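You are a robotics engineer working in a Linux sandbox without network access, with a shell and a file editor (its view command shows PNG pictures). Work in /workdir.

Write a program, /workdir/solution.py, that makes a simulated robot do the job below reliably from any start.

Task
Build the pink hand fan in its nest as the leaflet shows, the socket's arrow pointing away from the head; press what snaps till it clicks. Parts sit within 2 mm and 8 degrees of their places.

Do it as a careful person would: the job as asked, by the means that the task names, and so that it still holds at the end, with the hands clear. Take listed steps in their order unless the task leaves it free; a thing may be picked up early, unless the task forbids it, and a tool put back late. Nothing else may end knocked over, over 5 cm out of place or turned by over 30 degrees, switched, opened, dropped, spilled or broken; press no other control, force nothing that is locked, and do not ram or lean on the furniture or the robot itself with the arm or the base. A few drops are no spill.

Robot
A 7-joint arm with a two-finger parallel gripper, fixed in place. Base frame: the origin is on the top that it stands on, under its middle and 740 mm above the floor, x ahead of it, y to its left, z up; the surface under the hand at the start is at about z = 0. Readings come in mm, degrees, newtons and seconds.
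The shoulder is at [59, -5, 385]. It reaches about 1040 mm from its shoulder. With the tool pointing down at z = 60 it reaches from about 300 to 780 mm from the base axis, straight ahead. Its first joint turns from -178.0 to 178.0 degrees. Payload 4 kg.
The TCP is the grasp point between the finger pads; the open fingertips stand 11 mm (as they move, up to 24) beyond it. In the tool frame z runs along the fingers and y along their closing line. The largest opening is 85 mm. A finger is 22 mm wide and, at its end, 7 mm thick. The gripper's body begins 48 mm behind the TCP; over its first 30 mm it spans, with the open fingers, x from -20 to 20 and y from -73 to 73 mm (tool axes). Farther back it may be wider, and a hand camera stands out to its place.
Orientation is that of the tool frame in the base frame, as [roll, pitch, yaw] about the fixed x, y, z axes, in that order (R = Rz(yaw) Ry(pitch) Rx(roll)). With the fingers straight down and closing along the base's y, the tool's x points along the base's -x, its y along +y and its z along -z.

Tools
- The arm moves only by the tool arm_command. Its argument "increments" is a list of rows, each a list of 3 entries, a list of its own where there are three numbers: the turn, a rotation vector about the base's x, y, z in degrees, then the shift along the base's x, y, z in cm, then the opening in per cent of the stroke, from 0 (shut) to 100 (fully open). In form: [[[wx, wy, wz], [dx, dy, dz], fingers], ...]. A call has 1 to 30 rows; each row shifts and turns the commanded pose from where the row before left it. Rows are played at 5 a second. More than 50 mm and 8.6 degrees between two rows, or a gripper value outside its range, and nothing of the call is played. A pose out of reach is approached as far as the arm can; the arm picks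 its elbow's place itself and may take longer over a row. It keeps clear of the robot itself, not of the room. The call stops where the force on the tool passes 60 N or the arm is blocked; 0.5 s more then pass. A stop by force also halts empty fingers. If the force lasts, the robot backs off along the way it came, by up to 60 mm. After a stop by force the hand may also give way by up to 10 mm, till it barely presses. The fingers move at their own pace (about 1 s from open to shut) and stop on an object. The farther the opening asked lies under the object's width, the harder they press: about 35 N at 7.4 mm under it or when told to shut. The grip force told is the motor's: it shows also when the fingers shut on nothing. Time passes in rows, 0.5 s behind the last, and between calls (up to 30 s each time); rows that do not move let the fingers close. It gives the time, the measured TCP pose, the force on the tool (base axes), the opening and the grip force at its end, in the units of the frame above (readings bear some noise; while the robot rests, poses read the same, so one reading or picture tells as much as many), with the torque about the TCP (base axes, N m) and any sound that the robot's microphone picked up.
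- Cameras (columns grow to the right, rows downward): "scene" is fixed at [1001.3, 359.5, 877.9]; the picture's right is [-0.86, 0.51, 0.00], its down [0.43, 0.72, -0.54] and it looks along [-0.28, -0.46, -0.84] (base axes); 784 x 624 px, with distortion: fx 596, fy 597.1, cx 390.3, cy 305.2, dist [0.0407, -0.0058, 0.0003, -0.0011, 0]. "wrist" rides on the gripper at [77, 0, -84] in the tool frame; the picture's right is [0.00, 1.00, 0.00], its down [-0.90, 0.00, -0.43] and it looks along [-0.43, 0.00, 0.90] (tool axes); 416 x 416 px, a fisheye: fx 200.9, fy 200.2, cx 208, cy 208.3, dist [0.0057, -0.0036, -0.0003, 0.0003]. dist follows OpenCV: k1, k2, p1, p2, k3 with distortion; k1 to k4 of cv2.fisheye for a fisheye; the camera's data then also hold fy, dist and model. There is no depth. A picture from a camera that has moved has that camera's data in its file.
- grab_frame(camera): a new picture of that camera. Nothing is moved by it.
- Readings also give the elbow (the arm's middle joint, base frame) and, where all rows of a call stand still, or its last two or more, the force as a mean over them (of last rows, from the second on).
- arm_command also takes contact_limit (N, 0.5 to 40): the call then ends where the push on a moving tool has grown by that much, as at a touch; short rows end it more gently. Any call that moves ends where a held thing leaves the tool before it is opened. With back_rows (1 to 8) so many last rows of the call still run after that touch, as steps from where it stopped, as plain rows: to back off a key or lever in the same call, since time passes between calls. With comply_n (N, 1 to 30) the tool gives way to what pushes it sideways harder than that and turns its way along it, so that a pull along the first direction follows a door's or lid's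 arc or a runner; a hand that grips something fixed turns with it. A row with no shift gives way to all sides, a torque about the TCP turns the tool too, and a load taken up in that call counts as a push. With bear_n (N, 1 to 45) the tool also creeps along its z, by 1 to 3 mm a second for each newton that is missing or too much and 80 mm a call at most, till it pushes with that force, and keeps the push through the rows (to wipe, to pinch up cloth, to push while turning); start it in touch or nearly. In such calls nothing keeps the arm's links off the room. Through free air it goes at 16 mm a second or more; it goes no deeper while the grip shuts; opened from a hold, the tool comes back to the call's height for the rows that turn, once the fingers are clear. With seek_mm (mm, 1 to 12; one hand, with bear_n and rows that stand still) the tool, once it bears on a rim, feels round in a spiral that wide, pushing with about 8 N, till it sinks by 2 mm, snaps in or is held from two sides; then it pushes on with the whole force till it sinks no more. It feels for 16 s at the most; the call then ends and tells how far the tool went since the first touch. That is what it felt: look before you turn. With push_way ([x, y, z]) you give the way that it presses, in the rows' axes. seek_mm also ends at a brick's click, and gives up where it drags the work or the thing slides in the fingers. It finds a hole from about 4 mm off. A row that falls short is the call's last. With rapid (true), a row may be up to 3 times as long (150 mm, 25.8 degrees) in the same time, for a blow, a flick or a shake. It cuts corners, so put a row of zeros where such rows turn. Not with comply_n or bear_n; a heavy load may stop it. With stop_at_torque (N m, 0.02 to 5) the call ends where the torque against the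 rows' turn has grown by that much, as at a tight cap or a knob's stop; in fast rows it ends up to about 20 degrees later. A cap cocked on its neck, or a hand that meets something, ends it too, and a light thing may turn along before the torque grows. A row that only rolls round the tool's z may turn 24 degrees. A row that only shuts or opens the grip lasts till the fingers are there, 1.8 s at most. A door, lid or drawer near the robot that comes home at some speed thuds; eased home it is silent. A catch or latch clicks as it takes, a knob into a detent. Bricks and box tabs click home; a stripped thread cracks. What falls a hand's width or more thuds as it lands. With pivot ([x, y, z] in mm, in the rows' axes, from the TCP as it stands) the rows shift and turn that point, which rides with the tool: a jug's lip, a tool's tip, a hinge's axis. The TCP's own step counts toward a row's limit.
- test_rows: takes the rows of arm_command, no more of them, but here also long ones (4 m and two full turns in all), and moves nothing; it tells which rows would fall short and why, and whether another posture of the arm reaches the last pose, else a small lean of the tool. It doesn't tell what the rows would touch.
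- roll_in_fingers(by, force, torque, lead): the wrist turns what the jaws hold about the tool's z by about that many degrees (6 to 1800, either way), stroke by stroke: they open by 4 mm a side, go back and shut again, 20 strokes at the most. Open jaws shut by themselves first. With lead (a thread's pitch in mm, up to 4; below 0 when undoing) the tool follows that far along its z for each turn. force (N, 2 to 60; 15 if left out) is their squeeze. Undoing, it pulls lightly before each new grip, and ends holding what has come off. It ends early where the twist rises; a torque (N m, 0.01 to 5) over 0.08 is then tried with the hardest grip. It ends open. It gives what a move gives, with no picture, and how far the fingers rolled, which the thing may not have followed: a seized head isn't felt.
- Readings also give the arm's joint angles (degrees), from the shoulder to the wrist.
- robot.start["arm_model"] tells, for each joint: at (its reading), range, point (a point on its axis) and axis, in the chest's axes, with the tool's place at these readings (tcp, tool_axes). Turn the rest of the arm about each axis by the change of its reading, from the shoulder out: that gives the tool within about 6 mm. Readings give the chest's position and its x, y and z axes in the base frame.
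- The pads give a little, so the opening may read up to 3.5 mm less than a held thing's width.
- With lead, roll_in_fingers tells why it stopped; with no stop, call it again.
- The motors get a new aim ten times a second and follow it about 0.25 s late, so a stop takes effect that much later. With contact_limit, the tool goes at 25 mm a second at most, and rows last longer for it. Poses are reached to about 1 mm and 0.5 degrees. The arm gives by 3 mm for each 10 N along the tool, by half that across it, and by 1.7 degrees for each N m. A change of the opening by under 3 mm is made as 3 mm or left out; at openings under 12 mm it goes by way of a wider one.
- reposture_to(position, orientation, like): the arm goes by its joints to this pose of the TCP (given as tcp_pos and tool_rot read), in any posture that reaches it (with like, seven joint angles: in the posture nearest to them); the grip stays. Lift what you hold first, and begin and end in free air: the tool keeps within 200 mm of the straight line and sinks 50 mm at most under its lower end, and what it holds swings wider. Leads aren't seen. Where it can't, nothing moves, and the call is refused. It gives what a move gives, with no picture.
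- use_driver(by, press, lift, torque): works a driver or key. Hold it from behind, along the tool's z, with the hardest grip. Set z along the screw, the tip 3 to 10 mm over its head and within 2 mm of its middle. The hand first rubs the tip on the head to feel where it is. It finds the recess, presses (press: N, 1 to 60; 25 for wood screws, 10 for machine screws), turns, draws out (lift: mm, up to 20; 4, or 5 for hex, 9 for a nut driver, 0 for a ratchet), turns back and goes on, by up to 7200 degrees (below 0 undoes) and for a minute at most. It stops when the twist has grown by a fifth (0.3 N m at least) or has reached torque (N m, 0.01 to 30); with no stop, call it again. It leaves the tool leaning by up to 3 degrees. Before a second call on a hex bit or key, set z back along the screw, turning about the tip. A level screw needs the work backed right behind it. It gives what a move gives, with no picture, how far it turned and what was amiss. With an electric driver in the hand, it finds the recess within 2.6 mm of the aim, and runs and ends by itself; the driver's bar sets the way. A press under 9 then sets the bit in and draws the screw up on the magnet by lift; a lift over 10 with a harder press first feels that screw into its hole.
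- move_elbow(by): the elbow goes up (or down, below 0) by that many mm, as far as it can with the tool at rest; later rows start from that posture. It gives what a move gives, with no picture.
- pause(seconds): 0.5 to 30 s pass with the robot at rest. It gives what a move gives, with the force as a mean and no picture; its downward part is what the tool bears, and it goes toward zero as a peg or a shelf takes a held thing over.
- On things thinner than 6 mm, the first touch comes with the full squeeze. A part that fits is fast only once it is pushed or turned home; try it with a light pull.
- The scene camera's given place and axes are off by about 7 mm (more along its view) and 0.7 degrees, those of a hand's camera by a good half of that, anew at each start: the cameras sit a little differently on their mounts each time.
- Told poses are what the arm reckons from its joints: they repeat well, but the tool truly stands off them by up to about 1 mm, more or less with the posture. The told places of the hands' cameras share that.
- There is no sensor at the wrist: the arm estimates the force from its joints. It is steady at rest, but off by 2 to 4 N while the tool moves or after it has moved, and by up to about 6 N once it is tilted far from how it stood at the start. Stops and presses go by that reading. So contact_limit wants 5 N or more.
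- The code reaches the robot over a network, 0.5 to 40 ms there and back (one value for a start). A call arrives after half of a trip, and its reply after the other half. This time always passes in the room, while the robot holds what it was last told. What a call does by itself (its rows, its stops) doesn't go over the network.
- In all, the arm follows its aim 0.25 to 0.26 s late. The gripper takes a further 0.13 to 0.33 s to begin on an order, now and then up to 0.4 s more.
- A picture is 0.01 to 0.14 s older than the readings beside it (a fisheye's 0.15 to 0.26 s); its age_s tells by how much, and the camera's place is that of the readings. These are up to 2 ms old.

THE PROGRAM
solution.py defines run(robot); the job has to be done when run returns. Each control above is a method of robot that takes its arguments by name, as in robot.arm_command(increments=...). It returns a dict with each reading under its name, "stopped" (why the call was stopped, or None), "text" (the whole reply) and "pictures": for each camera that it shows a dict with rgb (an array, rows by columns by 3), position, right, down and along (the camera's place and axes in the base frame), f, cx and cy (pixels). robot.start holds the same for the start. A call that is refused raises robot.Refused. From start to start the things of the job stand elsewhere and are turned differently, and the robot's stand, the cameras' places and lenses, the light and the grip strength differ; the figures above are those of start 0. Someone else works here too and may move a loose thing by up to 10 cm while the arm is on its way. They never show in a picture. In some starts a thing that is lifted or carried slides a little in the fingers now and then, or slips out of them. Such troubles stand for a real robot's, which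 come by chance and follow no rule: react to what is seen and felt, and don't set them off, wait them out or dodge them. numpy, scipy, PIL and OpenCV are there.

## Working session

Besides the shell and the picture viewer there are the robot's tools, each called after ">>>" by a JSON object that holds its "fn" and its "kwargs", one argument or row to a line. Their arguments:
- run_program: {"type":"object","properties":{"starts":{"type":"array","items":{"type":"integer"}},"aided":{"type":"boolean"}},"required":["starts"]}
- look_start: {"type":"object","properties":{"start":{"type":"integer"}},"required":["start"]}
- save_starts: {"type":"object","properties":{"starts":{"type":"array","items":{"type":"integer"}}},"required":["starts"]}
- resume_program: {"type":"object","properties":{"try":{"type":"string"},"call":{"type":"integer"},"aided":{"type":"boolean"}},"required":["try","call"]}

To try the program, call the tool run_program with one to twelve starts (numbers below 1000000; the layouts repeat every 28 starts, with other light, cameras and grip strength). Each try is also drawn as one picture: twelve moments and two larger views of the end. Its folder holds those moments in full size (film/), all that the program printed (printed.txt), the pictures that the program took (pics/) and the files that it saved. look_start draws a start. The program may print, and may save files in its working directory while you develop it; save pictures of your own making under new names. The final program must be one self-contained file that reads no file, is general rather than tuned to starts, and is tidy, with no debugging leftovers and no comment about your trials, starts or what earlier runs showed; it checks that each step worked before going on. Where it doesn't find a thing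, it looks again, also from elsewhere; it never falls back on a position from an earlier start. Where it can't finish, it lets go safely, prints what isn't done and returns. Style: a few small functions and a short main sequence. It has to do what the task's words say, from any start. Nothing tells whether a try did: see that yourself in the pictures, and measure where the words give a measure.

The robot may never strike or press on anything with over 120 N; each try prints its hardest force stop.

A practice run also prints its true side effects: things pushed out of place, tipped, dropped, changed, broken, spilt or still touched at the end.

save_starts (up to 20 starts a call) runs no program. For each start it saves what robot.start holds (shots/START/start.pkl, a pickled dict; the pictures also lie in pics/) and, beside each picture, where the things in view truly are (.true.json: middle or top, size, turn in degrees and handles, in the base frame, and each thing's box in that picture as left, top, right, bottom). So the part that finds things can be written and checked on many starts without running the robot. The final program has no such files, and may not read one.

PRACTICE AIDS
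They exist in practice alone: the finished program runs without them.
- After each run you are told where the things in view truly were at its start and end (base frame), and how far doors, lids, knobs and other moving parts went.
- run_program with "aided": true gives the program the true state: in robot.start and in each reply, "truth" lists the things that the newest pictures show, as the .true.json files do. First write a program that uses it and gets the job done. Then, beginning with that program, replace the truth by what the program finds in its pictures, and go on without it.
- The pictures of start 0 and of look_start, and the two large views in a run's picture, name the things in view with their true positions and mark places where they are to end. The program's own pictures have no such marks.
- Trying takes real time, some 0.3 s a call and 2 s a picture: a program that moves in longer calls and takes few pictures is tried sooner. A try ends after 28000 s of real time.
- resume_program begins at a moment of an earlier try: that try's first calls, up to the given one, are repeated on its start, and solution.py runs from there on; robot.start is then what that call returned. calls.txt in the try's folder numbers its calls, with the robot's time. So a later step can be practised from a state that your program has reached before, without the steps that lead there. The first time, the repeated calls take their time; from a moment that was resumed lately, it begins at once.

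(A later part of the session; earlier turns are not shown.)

```bash
cd /workdir && ls && ls dev | head -100 && wc -l dev/main.py
```

```text
dev
pics
runs
shots
solution.py
start0
v
base.py
c1.py
c10.py
c11.py
c12.py
c13.py
c2.py
c3.py
c4.py
c5.py
c6.py
c7.py
c8.py
c9.py
dbg.py
ds.py
e1.py
e10.py
e11.py
e12.py
e13.py
e14.py
e15.py
e16.py
e17.py
e18.py
e19.py
e2.py
e20.py
e21.py
e22.py
e23.py
e24.py
e25.py
e26.py
e27.py
e28.py
e29.py
e3.py
e30.py
e31.py
e32.py
e33.py
e34.py
e35.py
e36.py
e37.py
e38.py
e39.py
e4.py
e5.py
e6.py
e7.py
e8.py
e9.py
ed.py
exp.py
fin.py
final.py
fit.py
fits.pkl
gal.py
held.py
hid.py
leaf.py
leaf2.py
main.py
main_v10.py
main_v6.py
main_v7a.py
main_v7b.py
main_v7c.py
main_v7d.py
main_v7e.py
main_v7f.py
main_v7g_eased.py
main_v8a.py
main_v9.py
mkres.py
mont.py
o.png
o1.png
off.py
pd.py
percept.py
scan.py
sheet.py
slide.py
strip.py
summ.py
t1.py
t10.py
t11.py
t12.py
t13.py
t14.py
t15.py
t16.py
t17.py
t18.py
1245 dev/main.py
```

```bash
cd /workdir && sed -n 1,420p dev/main.py
```

```text
"""Builds the hand fan in its nest, in the order of the leaflet.

Lengths are in mm, angles in degrees. A part's own frame has its origin under its middle, x towards
the fan's head and z up; the nest's frame is that of the seated handle shell, at table height.
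A pose of a thing is [x, y, z, yaw]. A pose of the hand is [x, y, z, yaw, lean], taken at the TCP:
yaw is the side on which the camera rides, and a positive lean lowers the camera.
"""
from dataclasses import dataclass, replace
from functools import partial
from itertools import product, takewhile

import cv2
import numpy as np
from scipy.optimize import least_squares
from scipy.spatial.transform import Rotation as Rot

SHOULDER = np.array([60.0, 0.0, 385.0])
WRIST_TO_TCP = 309.5
WRIST_RANGE = (252.0, 724.0)   # distances from shoulder to wrist at which the arm works well
STROKE = 85.0
CAMERA_AHEAD = 77.0            # from the TCP along the tool's x
TRAY_FLOOR, TRAY_RIM = 4.0, 14.0
HIGH_Z = 370.0                 # TCP height at which the hand passes over the leaflet
LOOK_Z = 90.0                  # TCP height at which open fingertips clear the whole fan
LOOSE_TOP = 38.0               # height of the nest's cradle and of the loose parts, but for the housing
HEAD_X = 96.5                  # from the middle of the shell to the axis of the head
TWISTS = (1, 2, *range(-1, -13, -1), *range(2, 13), 0)
DABS = sorted(product(1.3 * np.arange(-3, 4), (-1.2, 0, 1.2)), key=lambda p: np.hypot(p[0], 2 * p[1]))[:17] + [(0, 0)]


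class Failed(Exception):
    """A step did not work."""


class Missed(Failed):
    """A try did not work, but another may."""


class Lost(Missed):
    """The part has left the hand."""


# ---------------------------------------------------------------- shapes and parts

def disc(r, x=0.0):
    a = np.linspace(0, 2 * np.pi, 48, endpoint=False)
    return np.stack([x + r * np.cos(a), r * np.sin(a)], 1)


def box(length, width, x=0.0, y=0.0, r=0.0):
    a = np.radians(np.linspace(0, 90, 7) + 90 * np.arange(4)[:, None])
    corners = np.array([[1, 1], [-1, 1], [-1, -1], [1, -1]]) * [length / 2 - r, width / 2 - r]
    return (corners[:, None] + r * np.stack([np.cos(a), np.sin(a)], -1)).reshape(-1, 2) + [x, y]


def edge(shape, top, foot=None, hole=False, where=None):
    """Points on a wall's outline as rows of x, y, normal x, normal y, top z and foot z."""
    ring = np.vstack([shape, shape[:1]])
    run = np.r_[0, np.cumsum(np.linalg.norm(np.diff(ring, axis=0), axis=1))]
    n = int(np.clip(run[-1] / 1.5, 32, 160))

    def at(s):
        return np.stack([np.interp(s, run, c) for c in ring.T], 1)

    s = (np.arange(n) + 0.5) * run[-1] / n
    along = at(s + 0.6) - at(s - 0.6)
    size = np.linalg.norm(along, axis=1)
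    normal = along[:, ::-1] / size[:, None] * ([-1, 1] if hole else [1, -1])
    rows = np.column_stack([at(s), normal, np.full(n, top), np.full(n, top if foot is None else foot)])
    return rows[(size > 1.17) & (True if where is None else where(*at(s).T))]


def roller_edge(length, r):
    """The outline of a cylinder that lies along x."""
    rows = edge(box(length, 2 * r), r)
    rows[:, 4:] += np.sqrt(np.maximum(r * r - rows[:, 1:2] ** 2, 0))
    return rows


@dataclass(eq=False)
class Part:
    name: str
    patches: list           # how it looks from above: (outline, height, colours), the first being its body
    edges: list             # outlines for the fine fit
    width: float = 0.0      # between the fingers
    grip: float = 0.0       # height of the fingertips when it is held for fitting
    low: float = 0.0        # the lowest that the fingertips may go beside it
    seat: tuple = ()        # x and z of its origin in the nest
    height: float = 0.0
    period: int = 0         # it looks the same after this turn; 0 if it is round
    marks: tuple = ()       # bright points that show which way it faces
    around: str = 'tray navy table'
    snaps: bool = False
    firm: bool = False      # it sits firmly enough in the fingers to be pushed home with them
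    slide: float = 0.0      # the way that it sinks by itself, where the fingers can't follow
    room: float = 12.0      # how much wider than it the fingers come down on it
    spare: float = 4.0      # how far the fingers may open at its seat
    lean: int = 0           # the most that the hand may lean while fitting it
    turns: tuple = (0,)     # the yaws of the hand against the part with which it may be fitted
    askew: int = 15         # the most that the fingers may stand askew when they only fetch it
    ledge: bool = False     # the fingertips are set down on it, at the height of the grip
    feel: tuple = ()        # the gap and the height at which the fingertips rest on it, unless shut on its top
    setback: float = 0.0    # how far behind it the hand stands to look at it
    fallen: bool = False    # this is no more than the rough outline of a part that lies anyhow
    host: 'Part' = None     # the part in which it is seated, unless that is the nest

    @property
    def faces(self):
        """Whether it matters which way it is turned."""
        return bool(self.period or self.marks)

    @property
    def flat(self):
        return self.height < radius(self)

    @property
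    def size(self):
        return max(2 * radius(self), self.height)

    @property
    def thickness(self):
        return min(self.width, self.height)

    @property
    def long(self):
        return radius(self) > 31

    @property
    def colour(self):
        return self.patches[0][2].split()[0]


HANDLE = box(120, 40, r=6)
ROUND = dict(turns=range(-90, 91, 5), askew=90, setback=CAMERA_AHEAD)
NEST = Part('nest', [(box(220, 90, 31.5), 12, 'grey'), (box(130, 54), 12, 'black')],
            [edge(box(220.3, 90.6, 31.5), 8, where=lambda x, y: x > -55),
             edge(disc(28.6, HEAD_X), 19.5, 8, hole=True),
             edge(box(200, 53.6), 25, 8, where=lambda x, y: abs(x) < 33)], period=360)
SHELL = Part('handle shell', [(HANDLE, 13, 'pink')],
             [edge(HANDLE, 13, where=lambda x, y: abs(y) > 10)],
             width=40, grip=3, low=1.5, feel=(31, 13), seat=(0, 25), height=13, period=360, lean=20, spare=10,
             marks=[(x, s * y, 12) for x, y in ((-36, 14.5), (9, 16.5)) for s in (-1, 1)])
BLOCK = Part('socket block', [(box(8, 20), 19, 'navy'), (box(6, 9), 19, None)],
             [edge(box(8, 20), 19, 1.5), edge(np.array([[2.9, -4.3], [2.9, 4.3], [-3.6, 0]]), 19)],
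             width=20, grip=13.5, low=3, host=SHELL, seat=(-53.3, 26.5), height=19, period=360,
             around='tray table', marks=[(2.3, -2.5, 19), (2.3, 2.5, 19)])
CELL = Part('battery cell', [(box(65, 18), 9, 'teal')], [roller_edge(65, 9)],
            width=17.7, grip=4.5, low=4, host=SHELL, seat=(-13.5, 26.3), height=18, period=180, slide=7.8, setback=45,
            around='tray navy table black')
CLIP = Part('cell clip', [(box(14, 24), 15, 'black')], [edge(box(14, 24), 14.5, 12)],
            width=24, grip=8.5, low=3, host=SHELL, seat=(-13.6, 32.5), height=15, period=180, snaps=True, firm=True)
BOARD = Part('switch board', [(box(23, 31), 1.6, 'green table brass'), (box(13, 13), 8, 'grey brass')],
             [edge(box(23, 31), 1.2, -0.5), edge(box(12, 12), 6.8)],
             width=12, grip=3.6, low=3, host=SHELL, seat=(34.2, 34.3), height=11, period=180, feel=(16, 4.2))
BUTTON = Part('button cap', [(disc(6), 9.5, 'pink')], [edge(disc(5.5), 9.5, -0.5)],
              width=11.7, grip=4, low=2, host=SHELL, seat=(34.2, 41.5), height=11, snaps=True, firm=True,
              turns=range(-90, 91, 5), askew=90)
HOUSING = Part('head housing', [(disc(27.9), 54, 'pink'), (disc(17), 54, None)],
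               [edge(disc(24), 50, hole=True), edge(disc(10.6), 28),
                edge(box(40, 15.2, -30), 37.5, where=lambda x, y: abs(x + 37) < 3)],
               width=55, grip=41, low=39.5, feel=(46, 54), seat=(HEAD_X, 8), height=54, lean=12, spare=10,
               turns=(-90, 90), askew=90, setback=CAMERA_AHEAD,
               marks=[(x, y, 37.5) for x in (-44, -41, -38) for y in np.arange(-8, 8.5)])
MOTOR = Part('motor', [(disc(7.7), 22, 'grey pink'), (disc(3), 22, None)], [edge(disc(7.5), 22)],
             width=15.8, grip=14.5, low=8, host=HOUSING, seat=(HEAD_X, 25.7), height=29, slide=5.3, spare=1.7,
             **ROUND)
IMPELLER = Part('impeller', [(disc(21), 9, 'grey black'), (disc(9), 9, 'grey')], [edge(disc(6.1), 17)],
                width=13.5, grip=8.5, low=9.5, ledge=True, host=HOUSING, seat=(HEAD_X, 40), height=17,
                snaps=True, firm=True, **ROUND)
GRILLE = Part('front grille', [(disc(26), 4, 'pink grey'), (disc(22), 4, 'tray navy table grey black'),
                               (disc(15), 4, None), (disc(12.4), 8, 'pink')],
              [edge(disc(23), 4, hole=True), edge(disc(12.4), 8)],
              width=24.2, grip=4, low=4.5, ledge=True, feel=(16, 8), host=HOUSING, seat=(HEAD_X, 58), height=8,
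              spare=7, **ROUND)
CAP = Part('display cap', [(disc(12), 7, 'black grey')], [edge(disc(12), 7, 4)],
           width=23.8, grip=3.5, low=2, host=GRILLE, seat=(HEAD_X, 61), height=8, snaps=True, spare=7, **ROUND)
RING = Part('front ring', [(disc(29.5), 9, 'grey'), (disc(23), 9, 'tray navy table black')], [edge(disc(28.1), 10)],
            width=56.8, grip=6.5, low=6.5, feel=(46, 10), host=HOUSING, seat=(HEAD_X, 58.5), height=10,
            snaps=True, spare=10, **ROUND)
COVER = Part('handle cover', [(HANDLE, 16, 'pink')],
             [edge(box(116, 38.7, 1, r=6), 16, where=lambda x, y: x < 50), edge(disc(6.5, 34.2), 16, hole=True)],
             width=40, grip=8, low=6.5, host=SHELL, seat=(0, 33), height=18, period=360, lean=12,
             snaps=True, firm=True, spare=10, marks=[(-34.2, 0, 18)])
STEPS = [SHELL, BLOCK, CELL, CLIP, BOARD, BUTTON, HOUSING, MOTOR, IMPELLER, GRILLE, CAP, RING, COVER]

TABLE = np.array([60.0, 85.0, 77.0])
PINKNESS = np.array([1.0, -0.85, 0.0])
COLOURS = {
    'table': [TABLE, (40, 60, 55), (80, 108, 98)],
    'tray': [(48, 114, 182), (75, 135, 205), (105, 155, 220), (28, 85, 140)],
    'pink': [(245, 190, 192), (200, 150, 153), (120, 85, 87), (128, 100, 118), (60, 38, 41), (225, 205, 208)],
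    'navy': [(42, 72, 128), (20, 43, 90), (62, 90, 150)],
    'teal': [(45, 160, 152), (25, 125, 118)],
    'green': [(55, 110, 65), (34, 78, 47)],
    'black': [(64, 66, 69), (36, 37, 39)],
    'grey': [(145, 149, 157), (102, 109, 123), (122, 128, 126), (215, 220, 222)],
    'brass': [(215, 180, 70), (150, 130, 80)],
}


def wrap(angle, period=360):
    return (angle + period / 2) % period - period / 2


def turned(points, yaw):
    """Points turned about the z axis."""
    points = np.array(points, float)
    c, s = np.cos(np.radians(yaw)), np.sin(np.radians(yaw))
    points[..., :2] = points[..., :2] @ [[c, s], [-s, c]]
    return points


def placed(points, pose):
    return turned(points, pose[3]) + pose[:3]


def apart(a, b):
    """The distance as seen from above."""
    return np.linalg.norm(np.asarray(a)[..., :2] - np.asarray(b)[..., :2], axis=-1)


def after(part):
    return STEPS[STEPS.index(part) + 1:]


def radius(part):
    return np.linalg.norm(part.patches[0][0], axis=1).max()


def hand_rotation(yaw, lean):
    return Rot.from_euler('xyz', [180, lean, yaw], degrees=True)


def tip_length(gap):
    """How far the fingertips stand beyond the TCP."""
    return np.interp(gap, [12.5, 26, 42.2, 53, 64.4, 75, 85], [23.8, 23.6, 21.9, 20.1, 17.5, 14.5, 10.8])


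# ---------------------------------------------------------------- seeing

def colour_features(rgb):
    r, g, b = np.log(np.moveaxis(np.asarray(rgb, np.float32), -1, 0) + 12)
    return np.stack([r - g, 1.3 * (b - g), 0.45 * g], -1)


PALETTE = colour_features([c for shades in COLOURS.values() for c in shades])
PALETTE_NAMES = np.array([name for name, shades in COLOURS.items() for _ in shades])


def white_balance(rgb):
    """Gains that bring the green table top to its known colour."""
    pixels = cv2.blur(rgb, (3, 3)).reshape(-1, 3).astype(float)
    r, g, b = pixels.T
    return TABLE / np.median(pixels[(g > 1.15 * r) & (g < 2 * r) & (g > 0.98 * b) & (g < 1.5 * b) & (g > 25)], 0)


class View:
    """A picture, the camera that took it and, for the wrist camera, the hand that is in its way."""

    def __init__(self, picture, reading=None, mount=np.zeros(6), gains=None):
        self.picture, self.reading = picture, reading
        self.gains = white_balance(picture['rgb']) if gains is None else gains
        self.rgb = (picture['rgb'] * self.gains).astype(np.float32)
        self.given = Rot.from_matrix(np.array([picture[k] for k in ('right', 'down', 'along')], float).T)
        self.remount(mount)

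    def remount(self, mount):
        """Corrects the camera's place by a turn and a shift in its own axes."""
        self.origin = self.picture['position'] + self.given.apply(mount[3:])
        self.axes = (self.given * Rot.from_rotvec(mount[:3], degrees=True)).as_matrix()

    def project(self, points):
        x, y, z = np.moveaxis((points - self.origin) @ self.axes, -1, 0)
        p, k = self.picture, self.picture['dist']
        if p['model'] == 'fisheye':
            r = np.hypot(x, y) + 1e-9
            t = np.arctan2(r, z)
            scale = t * np.polyval([*k[3::-1], 1], t * t) / r
        else:
            z = np.maximum(z, 0.7 * np.hypot(x, y))
            scale = np.polyval([k[1], k[0], 1], (x * x + y * y) / z ** 2) / z
        return np.stack([p['cx'] + p['f'] * x * scale, p['cy'] + p['fy'] * y * scale], -1)

    def shows(self, points):
        """Which points are in the picture and not behind the fingers."""
        h, w = self.rgb.shape[:2]
        off = self.project(points) - [w / 2, h / 2]
        if self.reading is None:
            return np.all(abs(off) < [w / 2 - 2, h / 2 - 2], -1)
        seen = np.linalg.norm(off, axis=-1) < w / 2 - 4
        tool = Rot.from_euler('xyz', self.reading['tool_rot'], degrees=True).as_matrix()
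        eye, ray = (self.origin - self.reading['tcp_pos']) @ tool, (points - self.origin) @ tool
        gap = self.reading['finger_gap']
        for face in (11, -11):
            share = (face - eye[0]) / np.minimum(ray[..., 0], -1e-6)
            _, y, z = np.moveaxis(eye + np.minimum(share, 1)[..., None] * ray, -1, 0)
            seen &= (share > 1) | (z > tip_length(gap) + 3) | ((abs(y) < gap / 2 - 2) & (z > -30))
        return seen

    def sample(self, pixels):
        pixels = pixels.astype(np.float32)
        return cv2.remap(self.rgb, pixels[..., 0], pixels[..., 1], cv2.INTER_CUBIC).clip(0)

    def colours(self, points):
        """The names of the colours at a grid of points."""
        rgb = self.sample(self.project(points))
        nearest = np.argmax(colour_features(rgb) @ PALETTE.T - 0.5 * (PALETTE ** 2).sum(1), -1)
        names = np.where((rgb / self.gains).min(-1) > 200, 'glare', PALETTE_NAMES[nearest])
        return np.where(self.shows(points), names, '')


def coloured(names, colours):
    """Which of the named colours are among those wanted. Glare may be either of the pale ones."""
    return np.isin(names, colours.split() + ['glare'] * ('pink' in colours or 'grey' in colours))


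def grid(centre, z, half, step):
    a = np.arange(-int(half / step), int(half / step) + 1) * step
    return np.stack(np.broadcast_arrays(centre[0] + a, centre[1] + a[:, None], z), -1)


def stencil(part, yaw, slant, half, step):
    """Masks of a part from above, each with the colours that belong there.

    What lies 1 mm under the top of its body is seen shifted by slant.
    """
    top = part.patches[0][1]

    def fill(shape, heights, grow):
        points = np.vstack([turned(shape, yaw) + (top - z) * slant for z in heights])
        mask = np.zeros((2 * half + 1,) * 2, np.uint8)
        cv2.fillConvexPoly(mask, cv2.convexHull(np.int32((points / step + half) * 16)), 1, shift=4)
        kernel = cv2.getStructuringElement(cv2.MORPH_ELLIPSE, (2 * abs(grow) + 1,) * 2)
        return (cv2.dilate if grow > 0 else cv2.erode)(mask, kernel) > 0

    body = part.patches[0][0]
    masks = [(fill(body, (0, top), 4) & ~fill(body, (0, top), 1), part.around)]
    for shape, z, colours in part.patches:
        masks = [(mask & ~fill(shape, [z], 0), names) for mask, names in masks] + [(fill(shape, [z], -1), colours)]
    return [(np.float32(mask / max(mask.sum(), 1)), colours) for mask, colours in masks if colours]


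def match(view, part, centre, spread, step=1.0):
    """The likeliest pose of an upright part within spread of centre, and its score from 0 to 1."""
    top = part.patches[0][1]
    slant = (view.origin[:2] - centre[:2]) / view.origin[2]
    half = int((radius(part) + top * np.linalg.norm(slant)) / step) + 6
    points = grid(centre, TRAY_FLOOR + top, spread + half * step, step)
    names = view.colours(points)
    maps = {colours: np.float32(coloured(names, colours)) for _, colours in stencil(part, 0, slant, half, step)}
    best = 0.0, None
    for yaw in range(0, max(part.period, 1), 6 if half * step > 45 else 10):
        score = cv2.blur(np.prod([cv2.matchTemplate(maps[colours], mask, cv2.TM_CCORR)
                                  for mask, colours in stencil(part, yaw, slant, half, step)], 0), (3, 3))
        i, j = np.unravel_index(score.argmax(), score.shape)
        if score[i, j] > best[0]:
            best = score[i, j], np.array([*points[i + half, j + half, :2], 0, yaw])
    return best


def floor_height(view, part, pose):
    """The height of what a part lies on: a tray, the cell's dark rest or the table."""
    rim = edge(*part.patches[0][:2])
    names = view.colours(placed(np.column_stack([rim[:, :2] + 5 * rim[:, 2:4], rim[:, 4]]), pose)[None])
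    if coloured(names, 'tray navy').mean() > 0.4:
        return TRAY_FLOOR
    return 3.0 if part is CELL and (names == 'black').mean() > 0.2 else 0.0


def edge_points(view, rows, pose):
    """The outline as this view sees it: a wall that faces the camera ends at its foot."""
    points = placed(rows[:, [0, 1, 4]], pose)
    normals = turned(rows[:, 2:4], pose[3])
    facing = ((view.origin - points)[:, :2] * normals).sum(1) > 0
    points[facing, 2] = pose[2] + rows[facing, 5]
    return points, np.column_stack([normals, 0 * facing])


def measure_edge(view, rows, pose, reach):
    """Finds an outline within reach pixels: its points in the part's frame, the pixels and their normals."""
    points, normals = edge_points(view, rows, pose)
    seen = view.shows(points) & view.shows(points + 2 * normals)
    if seen.sum() < 3:
        return np.zeros((0, 3)), np.zeros((0, 2)), np.zeros((0, 2))
    points, normals = points[seen], normals[seen]
    pixels = view.project(points)
    along = view.project(points + 0.1 * turned(normals, 90)) - pixels
    along /= np.linalg.norm(along, axis=1, keepdims=True)
    across = turned(along, 90)
    offsets = np.arange(-reach - 1.5, reach + 1.6, 0.25)
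    lines = pixels[:, None] + offsets[:, None] * across[:, None]
    profiles = sum(view.sample(lines + k * along[:, None]) ** 1.5 for k in (-1, 0, 1))
    contrast = np.median(profiles[:, offsets < -1].mean(1) - profiles[:, offsets > 1].mean(1), 0)
    slope = (profiles[:, :-6] - profiles[:, 6:]) @ contrast
    offsets = offsets[3:-3]
    i = np.argmax((slope * np.exp(-0.5 * (offsets / (reach + 1)) ** 2))[:, 1:-1], 1) + 1
    before, peak, after = (slope[np.arange(len(i)), i + k] for k in (-1, 0, 1))
    shift = offsets[i] + 0.25 * np.clip(0.5 * (before - after) / np.minimum(before - 2 * peak + after, -1e-6), -2, 2)
    good = (peak > 0.2 * np.median(abs(peak))) & (abs(shift) < reach + 0.3)
    own = turned(points - pose[:3], -pose[3])
    return own[good], (pixels + shift[:, None] * across)[good], across[good]


def refine(views, part, pose, free=(0, 1, 3), mount=None, reaches=(5, 3, 2, 1.5)):
    """Fits a part's edges in the views, and the camera's mount too if one is given.

    Returns the pose, the mount and the share of the edges that was found where it belongs.
    """
    pose, free = np.array(pose, float), list(free)
    extra = 0 if mount is None else 6

    def unpack(d):
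        moved = pose.copy()
        moved[free] += d[:len(free)]
        if extra:
            for view in views:
                view.remount(mount + d[-6:])
        return moved

    def misfit(d):
```

```bash
cd /workdir && sed -n 420,830p dev/main.py
```

```text
    def misfit(d):
        moved = unpack(d)
        return np.concatenate([((view.project(placed(own, moved)) - pixels) * across).sum(1) - d[len(free)]
                               for view, (own, pixels, across) in found] + [0.05 * d[:len(free) + 1]]
                              + ([(mount + d[-6:]) * [1, 1, 1, .1, .1, .1]] if extra else []))

    for reach in reaches:
        found = [(view, measure_edge(view, rows, pose, reach)) for view in views for rows in part.edges]
        fit = least_squares(misfit, np.zeros(len(free) + 1 + extra), loss='cauchy', f_scale=reach / 5)
        pose = unpack(fit.x)
        mount = mount + fit.x[-6:] if extra else None
    count = sum(len(own) for _, (own, _, _) in found)
    shown = sum(view.shows(edge_points(view, rows, pose)[0]).sum() for view in views for rows in part.edges)
    return pose, mount, (abs(fit.fun[:count]) < 0.7).sum() / max(shown, 10)


def mark_colour(view, part, pose):
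    """The mean colour at the places of the part's marks."""
    return view.sample(view.project(placed([part.marks], pose)))[0].mean(0)


def has_hole(view, pose):
    """Tells the cover from the shell, which has the same outline."""
    red = view.sample(view.project(placed([[[34, 0, 15], [-34, 0, 15]]], pose)))[0, :, 0]
    return red.min() < 0.45 * red.max()


def ends_right(view, part, pose):
    """Whether the end of a long part that is nearer to the camera is where it should be."""
    (length, width), top = part.patches[0][0].max(0), part.patches[0][1]
    side = np.sign(turned(view.origin - pose[:3], -pose[3])[0])
    bands = [list(product(side * (length + by + np.arange(-1, 2)), np.linspace(-0.6, 0.6, 7) * width, [top]))
             for by in (-6, 7)]
    inside, outside = coloured(view.colours(placed(bands, pose)), part.colour).mean(1)
    note('ends', part.name, inside, outside)
    return inside > 0.3 and outside < 0.7


def locate(view, part, centre, spread, yaw, step=1.0):
    """How well an upright loose part shows near centre, from 0 to 1, and its exact pose.

    Of the yaws at which the part looks the same, it takes the one nearest yaw.
    """
    score, pose = match(view, part, centre, spread, step)
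    if score < 0.4:
        return 0.0, pose
    pose[2:] = floor_height(view, part, pose), pose[3] if part.period else yaw
    if part is HOUSING:
        pose = refine([view], part, pose, (0, 1), reaches=(3, 3, 2))[0]
        pose[3] = max(range(360), key=lambda turn: mark_colour(view, part, [*pose[:3], turn]) @ PINKNESS)
    fits = [refine([view], part, pose + [0, 0, 0, turn], (0, 1, 3) if part.faces else (0, 1),
                   reaches=(5 if part.period else 3, 3, 2, 2, 1.5)) for turn in (0, 180)[:1 + (part.period == 360)]]
    pose, _, share = max(fits, key=lambda fit: fit[2] * mark_colour(view, part, fit[0])[0]) if part.marks else fits[0]
    pose[3] = yaw + wrap(pose[3] - yaw, part.period or 360)
    if part in (SHELL, COVER) and has_hole(view, pose) != (part is COVER):
        return 0.0, pose
    return score * share, pose


def surely_upright(view, part, pose, quality):
    """A closer check for a part that fell, as the block and the button have much the same outline on every side."""
    if part is BUTTON and quality < 0.77:
        rings = placed([np.insert(disc(r), 2, 10.5, 1) for r in (2, 6.5)], pose)
        middle, round_it = view.sample(view.project(rings))[..., 0]
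        return round_it.max() < 0.7 * np.median(middle)
    return quality > 0.45 and (part is not BLOCK or mark_colour(view, part, pose)[0] > 130)


def candidates(views, part, need, spread=180):
    """The likeliest poses of an upright part in overview pictures, within spread of where they were taken."""
    found = [locate(view, part, view.origin[:2] + offset, 62, 0, 1.25)
             for view, offset in product(views, product(range(60 - spread, spread, 120), repeat=2))]
    best = []
    for quality, pose in sorted(found, key=lambda f: -f[0]):
        if quality > need and all(apart(pose, other) > 15 for other in best):
            note('candidate', part.name, quality, pose)
            best.append(pose)
    return best[:3]


def silhouette(view, part, pose, z):
    """Points round what an upright part hides, in this view, of the level z."""
    rays = placed([[*point, h] for point in part.patches[0][0] for h in (0, part.height)], pose) - view.origin
    return view.origin + rays * (z - view.origin[2]) / rays[:, 2:]


def outlines(mask, part, points):
    """The outlines of the patches of a mask over a grid of points that have about the size of a part."""
    mask = cv2.morphologyEx(mask, cv2.MORPH_OPEN, np.ones((2, 2)), anchor=(1, 1))
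    mask = cv2.morphologyEx(mask, cv2.MORPH_CLOSE, np.ones((2 * int(part.size / 10) + 1,) * 2))
    for blob in cv2.findContours(mask, cv2.RETR_EXTERNAL, cv2.CHAIN_APPROX_SIMPLE)[0]:
        width, length = sorted(cv2.minAreaRect(blob)[1])
        longest = 1.5 * part.size + (20 if part is HOUSING else 2)
        if 0.6 * part.size < length < longest and width > max(0.6 * part.thickness, 9.7):
            yield points[0, 0, :2] - 1 + cv2.convexHull(blob)[:, 0]


def over_plate(points, nest, margin=0.0):
    """Which points lie over the nest's plate, or within a margin of it."""
    return np.all(abs(turned(points[..., :2] - nest[:2], -nest[3]) - [31.5, 0]) < np.add([110, 45], margin), -1)


def lumps(view, part, centre, spread, nest, known):
    """The outlines of the patches with a part's colour and about its size, but for the nest and known parts."""
    points = grid(centre, 2 + part.thickness / 2, spread + part.size, 1)
    names = view.colours(points)
    own = np.uint8(coloured(names, part.colour) & ~(over_plate(points, nest, 3) & coloured(names, 'grey')))
    for other, pose in known:
        hull = cv2.convexHull(np.int32((silhouette(view, other, pose, points[0, 0, 2]) - points[0, 0])[:, :2].round()))
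        cv2.polylines(cv2.fillConvexPoly(own, hull, 0), [hull], True, 0, 4)
    return outlines(own, part, points)


def changed(old, new, points):
    """At which points of a grid two views from the same place differ by more than a shift of a millimetre."""
    was, now = (colour_features(cv2.blur(view.sample(view.project(points)), (3, 3))) for view in (old, new))
    return np.linalg.norm(now - now.clip(cv2.erode(was, None), cv2.dilate(was, None)), axis=-1) > 0.07


def newcomers(pairs, part, nest):
    """The height at which pairs of views agree best on what has changed round the nest, and its outlines there."""
    options = []
    for z in range(5, 75, 3):
        points = grid(placed([31.5, 0, 0], nest), z, 150, 1)
        near = over_plate(points, nest, min(part.size + 8, 35))
        one, other = (changed(old, new, points) & near for old, new in pairs)
        options.append(((one & other).sum() / ((one | other).sum() + 1), z, np.uint8(one & other), points))
    _, z, mask, points = max(options, key=lambda option: option[0])
    return z, sorted(outlines(mask, part, points), key=lambda outline: -cv2.contourArea(np.float32(outline)))


def footprints(pose, width, gaps):
    """Points under both fingers, at those distances from the sides of a part."""
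    return placed(list(product((-13, -6, 0, 6, 13), np.outer((-1, 1), width / 2 + np.array(gaps)).ravel(), [8])), pose)


def finger_room(view, part, pose, width):
    """How much of the ground under both fingers is bare, with no tray's rim in their way, from 0 to 1."""
    names = view.colours(footprints(pose, width, (4, 9, 15))[None])
    shares = np.mean(names == 'table'), np.mean(names == 'tray')
    return sum(shares) if part.thickness / 2 - 10 > TRAY_RIM else max(shares)


def with_room(view, part, pose):
    """The part, with only those turns of the hand that leave the fingers most room."""
    rooms = {turn: finger_room(view, part, pose + [0, 0, 0, turn], part.width) for turn in part.turns}
    return replace(part, turns=[turn for turn in rooms if rooms[turn] > max(rooms.values()) - 0.2])


def rough_shape(part, outline, room, liked, liking):
    """A box round an outline and its pose, turned near the liked yaw so that the fingers have room at its sides."""
    options, area = [], cv2.contourArea(np.float32(outline))
    for yaw, aside in product(liked + np.arange(-90, 90, 7.5), (0, -4, 4, -8, 8)):
        own = turned(outline, -yaw)
        length, width = np.ptp(own, axis=0)
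        pose = np.array([*turned((own.min(0) + own.max(0)) / 2 + [aside, 0], yaw), 0, yaw])
        narrow = np.clip(np.log(length / width), -0.6, 0.6) * (-1 if part.flat and not part.period else 1)
        cost = 0.01 * abs(aside) + liking * abs(yaw - liked) + 0.4 * length * width / area + (width > 72)
        options.append((room(pose, width) + 0.25 * narrow - cost, length, width, pose))
    _, length, width, pose = max(options, key=lambda option: option[0])
    grip = max(part.thickness / 2 - 10, 1.5)
    return replace(part, patches=[(box(length, width), part.thickness, part.colour)], width=width, grip=grip, low=grip,
                   height=max(length, part.height), period=180, askew=15, ledge=False, setback=CAMERA_AHEAD,
                   fallen=True), pose


def blue_patches(view):
    """The middles of the patches with the colour and the size of a tray."""
    points = grid((400, 0), TRAY_FLOOR, 750, 4)
    blue = cv2.morphologyEx(np.uint8(view.colours(points) == 'tray'), cv2.MORPH_OPEN, np.ones((3, 3)))
    blobs = cv2.findContours(blue, cv2.RETR_EXTERNAL, cv2.CHAIN_APPROX_SIMPLE)[0]
    boxes = [cv2.minAreaRect(blob) for blob in blobs if 20000 < 16 * cv2.contourArea(blob) < 80000]
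    return [points[0, 0, :2] + 4 * np.array(middle) for middle, size, _ in boxes if 4 * max(size) < 310]


# ---------------------------------------------------------------- moving

def bearing(point):
    return np.degrees(np.arctan2(point[1] - SHOULDER[1], point[0] - SHOULDER[0]))


def reachable(pose, margin=0, shifts=0):
    """Whether the arm reaches a hand pose, or that pose with each of the shifts."""
    wrist = shifts + pose[:3] - hand_rotation(*pose[3:]).apply([0, 0, WRIST_TO_TCP])
    distance = np.linalg.norm(wrist - SHOULDER, axis=-1)
    return (WRIST_RANGE[0] + margin < distance) & (distance < WRIST_RANGE[1] - margin)


def within_reach(pose, margin=0):
    """The nearest hand pose on the same bearing that the arm reaches."""
    pose = np.array(pose, float)
    step = turned([-5 if np.linalg.norm(pose[:2]) > 500 else 5, 0], bearing(pose))
    for _ in range(60):
        if not reachable(pose, margin):
            pose[:2] += step
    return pose


def hand_at(tip, yaw, lean, gap):
    """The hand's pose that puts the middle of the fingertips at tip."""
    return np.array([*(tip - hand_rotation(yaw, lean).apply([0, 0, tip_length(gap)])), yaw, lean])


def raised(pose, by=0.0, to=None):
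    return np.array([*pose[:2], pose[2] + by if to is None else to, *pose[3:]])


def hand_for(pose, hold):
    """The hand's pose that puts a part at pose; hold is the hand's pose in the part's frame."""
    return np.array([*placed(hold[:3], pose), pose[3] + hold[3], hold[4]])


def stance(part, poses, turns, most_lean, setback=0.0):
    """The least leaning hold with which the hand reaches a part at all those poses, or None."""
    def twist(turn):
        return max(abs(wrap(pose[3] + turn - bearing(pose))) for pose in poses)

    def cost(option):
        askew = abs(wrap(option[0], 180)) * (2.5 if part.period else 0.02)
        return abs(option[1]) + askew + 40 * (abs(option[0]) > 90) + 0.002 * twist(option[0])

    turns = [turn + half for turn in turns for half in (0, 180) if twist(turn + half) <= 175]
    for turn, lean in sorted(product(turns, range(-most_lean, most_lean + 1, 2)), key=cost):
        height = max(part.grip, part.low + 11 * abs(np.sin(np.radians(lean)))) if lean else part.grip
        hold = hand_at(turned([-setback, 0, height], turn), turn, lean, part.width)
        if all(reachable(raised(hand_for(pose, hold), up)) for pose in poses for up in (0, 100)):
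            return hold


def any_stance(part, pose, setback=0.0):
    hold = stance(part, [pose], range(-part.askew, part.askew + 1, 5), 32, setback)
    if hold is None:
        raise Failed(f'the {part.name} is out of reach')
    return hold


class Arm:
    """Moves the hand through poses. It keeps track of what the arm was last told, as rows are relative."""

    def __init__(self, robot):
        self.robot, self.reading = robot, robot.start
        self.gap = robot.start['finger_gap']
        self.mount, self.gains, self.home, self.clicked = np.zeros(6), None, None, False
        self.resync()

    @property
    def tcp(self):
        return np.array(self.reading['tcp_pos'], float)

    @property
    def rotation(self):
        return Rot.from_euler('xyz', self.reading['tool_rot'], degrees=True)

    @property
    def tip(self):
        return self.tcp + self.rotation.apply([0, 0, tip_length(self.reading['finger_gap'])])

    def resync(self):
        self.aim, self.aim_rotation, self.moves = self.tcp, self.rotation, 1
        _, lean, yaw = self.reading['tool_rot']
        wrist = bearing(self.tcp) + self.reading['joint angles'][6]
        self.pose = np.array([*self.tcp, wrist + wrap(yaw - wrist), lean])

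    def rows_to(self, goal, step):
        goal = np.array(goal, float)
        goal[3] = bearing(goal) + wrap(goal[3] - bearing(goal))
        way = goal - self.pose
        count = int(np.ceil(max(np.linalg.norm(way[:3]) / step, np.linalg.norm(way[3:]) / 7.5, 1)))
        for pose in np.linspace(self.pose, goal, count + 1)[1:]:
            rotation = hand_rotation(*pose[3:])
            turn, shift = (rotation * self.aim_rotation.inv()).as_rotvec(degrees=True), (pose[:3] - self.aim) / 10
            split = int(max(np.linalg.norm(turn) / 8.5, np.linalg.norm(shift) / 4.9)) + 1
            yield from [[(turn / split).tolist(), (shift / split).tolist(), self.opening]] * split
            self.aim, self.aim_rotation = pose[:3], rotation
        self.pose = goal

    @property
    def opening(self):
        return float(np.clip(100 * self.gap / STROKE, 0, 100))

    def move(self, *path, step=40.0, rest=0, **options):
        """Plays a path of hand poses and finger gaps. Returns False if it was stopped on the way."""
        rows, still = [], [[0, 0, 0], [0, 0, 0]]
        for item in path:
            if np.ndim(item):
                rows += self.rows_to(item, step)
            else:
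                self.gap = item
                rows.append(still + [self.opening])
        rows += [still + [self.opening]] * rest
        for i in range(0, len(rows), 30):
            self.reading = self.robot.arm_command(increments=rows[i:i + 30], **options)
            self.clicked |= 'snap' in self.reading['text'].partition('heard')[2]
            if self.reading['stopped'] or 'out of reach' in self.reading['text']:
                self.resync()
                return False
        if not options and any(np.ndim(item) for item in path):
            self.moves = min(self.moves + 1, 6)
            self.aim = self.aim + (self.tcp - self.aim) / self.moves
            slip = (self.rotation * self.aim_rotation.inv()).as_rotvec()
            self.aim_rotation = Rot.from_rotvec(slip / self.moves) * self.aim_rotation
        return True

    def travel(self, goal, height=LOOK_Z, gap=None, step=40, rest=3):
        """Goes up, across at that height or more, and down to goal."""
        height = max(height, goal[2], self.pose[2])
        path = [raised(self.pose, to=height)] if height > self.pose[2] + 2 else []
        path += [] if gap is None else [gap]
        path += [within_reach(raised(goal, to=height))] + ([goal] if goal[2] < height else [])
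        return self.move(*path, step=step, rest=rest)

    def touch(self, goal, force=7, beyond=0.0):
        """Goes slowly to goal and on beyond it till it meets that force.

        Beyond the goal it aims a little inwards, as the arm gives outwards under a load.
        """
        end = goal + beyond * np.array([*turned([-0.2, 0], bearing(goal)), -1, 0, 0])
        self.move(goal, end, step=4, contact_limit=force)

    def push(self, force):
        """Pushes down on what the hand touches."""
        self.touch(self.pose, force, 0.8 * force + 6)

    def seek(self, force):
        """Feels round for the seat with what the hand holds, and pushes it in."""
        self.move(rest=3, bear_n=force, seek_mm=3, push_way=[0, 0, -1])
        self.resync()

    def twist(self, poses):
        """Turns what the hand holds through those poses under a light push, and lowers it where it sinks."""
        start = self.tcp[2]
        for pose in poses:
            self.move(raised(pose, to=self.pose[2]), rest=1, bear_n=7, push_way=[0, 0, -1])
            self.resync()
            if self.tcp[2] < start - 2.5:
                break
        self.touch(pose, beyond=8)

    def dab(self, goal):
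        """Lifts what the hand holds a little and lowers it again at goal."""
        self.move(raised(self.pose, 4), raised(goal, to=self.pose[2] + 4), step=4, rest=2)
        self.touch(goal, beyond=8)

    def swing_to(self, point):
        """Goes high above a point, with little twisting of the wrist."""
        self.move(within_reach(raised(self.pose, to=max(HIGH_Z, self.pose[2]))))
        twist = np.clip(self.pose[3] - bearing(self.pose), -165, 165)
        self.move(within_reach([*point[:2], HIGH_Z, bearing(point) + twist, 0], margin=30))

    def unwind(self):
        """Takes the posture with the elbow up and the wrist least twisted, high above its home."""
        self.swing_to(self.home)
        yaw, turn = self.home[3], bearing(self.tcp)
        self.reading = self.robot.reposture_to(position=self.tcp.tolist(), orientation=[180, 0, wrap(yaw)],
                                               like=[turn, 40, 0, 80, 0, 60, wrap(yaw - turn)])
        self.resync()

    def look(self):
        view = View(self.robot.grab_frame(camera='wrist')['pictures']['wrist'], self.reading, self.mount, self.gains)
        self.gains = view.gains
        return view

    def look_at(self, point, yaw, z=LOOK_Z, lean=0, setback=CAMERA_AHEAD):
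        """A picture with open fingers from above point, or from as near to there as the arm gets."""
        goal = within_reach([*(point[:2] - turned([setback, 0], yaw)), z, yaw, lean])
        flipped = abs(self.reading['joint angles'][4]) > 100
        if flipped or not self.travel(goal, gap=STROKE):
            note('odd unwind', flipped)
            self.unwind()
            if not self.travel(goal, gap=STROKE):
                raise Failed('the hand did not get to where it should look from')
        return self.look()


# ---------------------------------------------------------------- the job

class Builder:
    def __init__(self, robot):
        self.robot, self.arm = robot, Arm(robot)
        self.nest, self.rear_tray, self.front_tray, self.built = None, None, None, []
        self.stock = {}     # for each part, where it seemed to lie before the work began
        self.frames = {}    # for each host, the nest's frame as it follows from how the host sits
        self.lie = 0.0      # the yaw of the last part found
        self.hint = None    # where the present part was last known to be
        self.upsets = 0     # how many tries with it have failed since it fell or was rolled over, the fall included
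        self.empty = []     # where the fingers have shut on nothing since it was last held
        self.bench = None   # the free place on which it is rolled over
        self.rolls = 0
        self.level = 0.0    # the error in the heights that the hand feels

    def find_nest(self):
        """Finds the nest roughly, with the arm elsewhere if need be. Ends with the hand high above it."""
        arm, picture = self.arm, self.robot.start['pictures']['scene']
        for place in ((380, 0), (380, -200), (380, 200), None):
            score, pose = match(View(picture), NEST, np.array([400, 0]), 600, 3)
            note('nest', score, pose)
            if score > 0.4:
                arm.home = pose
                arm.unwind()
                return pose
            if place:
                arm.swing_to(place)
                picture = self.robot.grab_frame(camera='scene')['pictures']['scene']
        raise Failed('the nest was not found')

    def calibrate(self, pose):
        """Measures the nest from several sides, and with it how the wrist camera sits on its mount."""
        arm, views = self.arm, []
        for x, turn, z, lean in ((70, 0, 135, 0), (130, 0, 90, 0), (70, -70, 90, 0), (90, 45, 90, 0), (90, 0, 90, 20)):
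            yaw = pose[3] + turn * np.sign(wrap(pose[3] - bearing(pose)))
            views.append(arm.look_at(placed([x, 0, 0], pose), yaw, z, lean))
```

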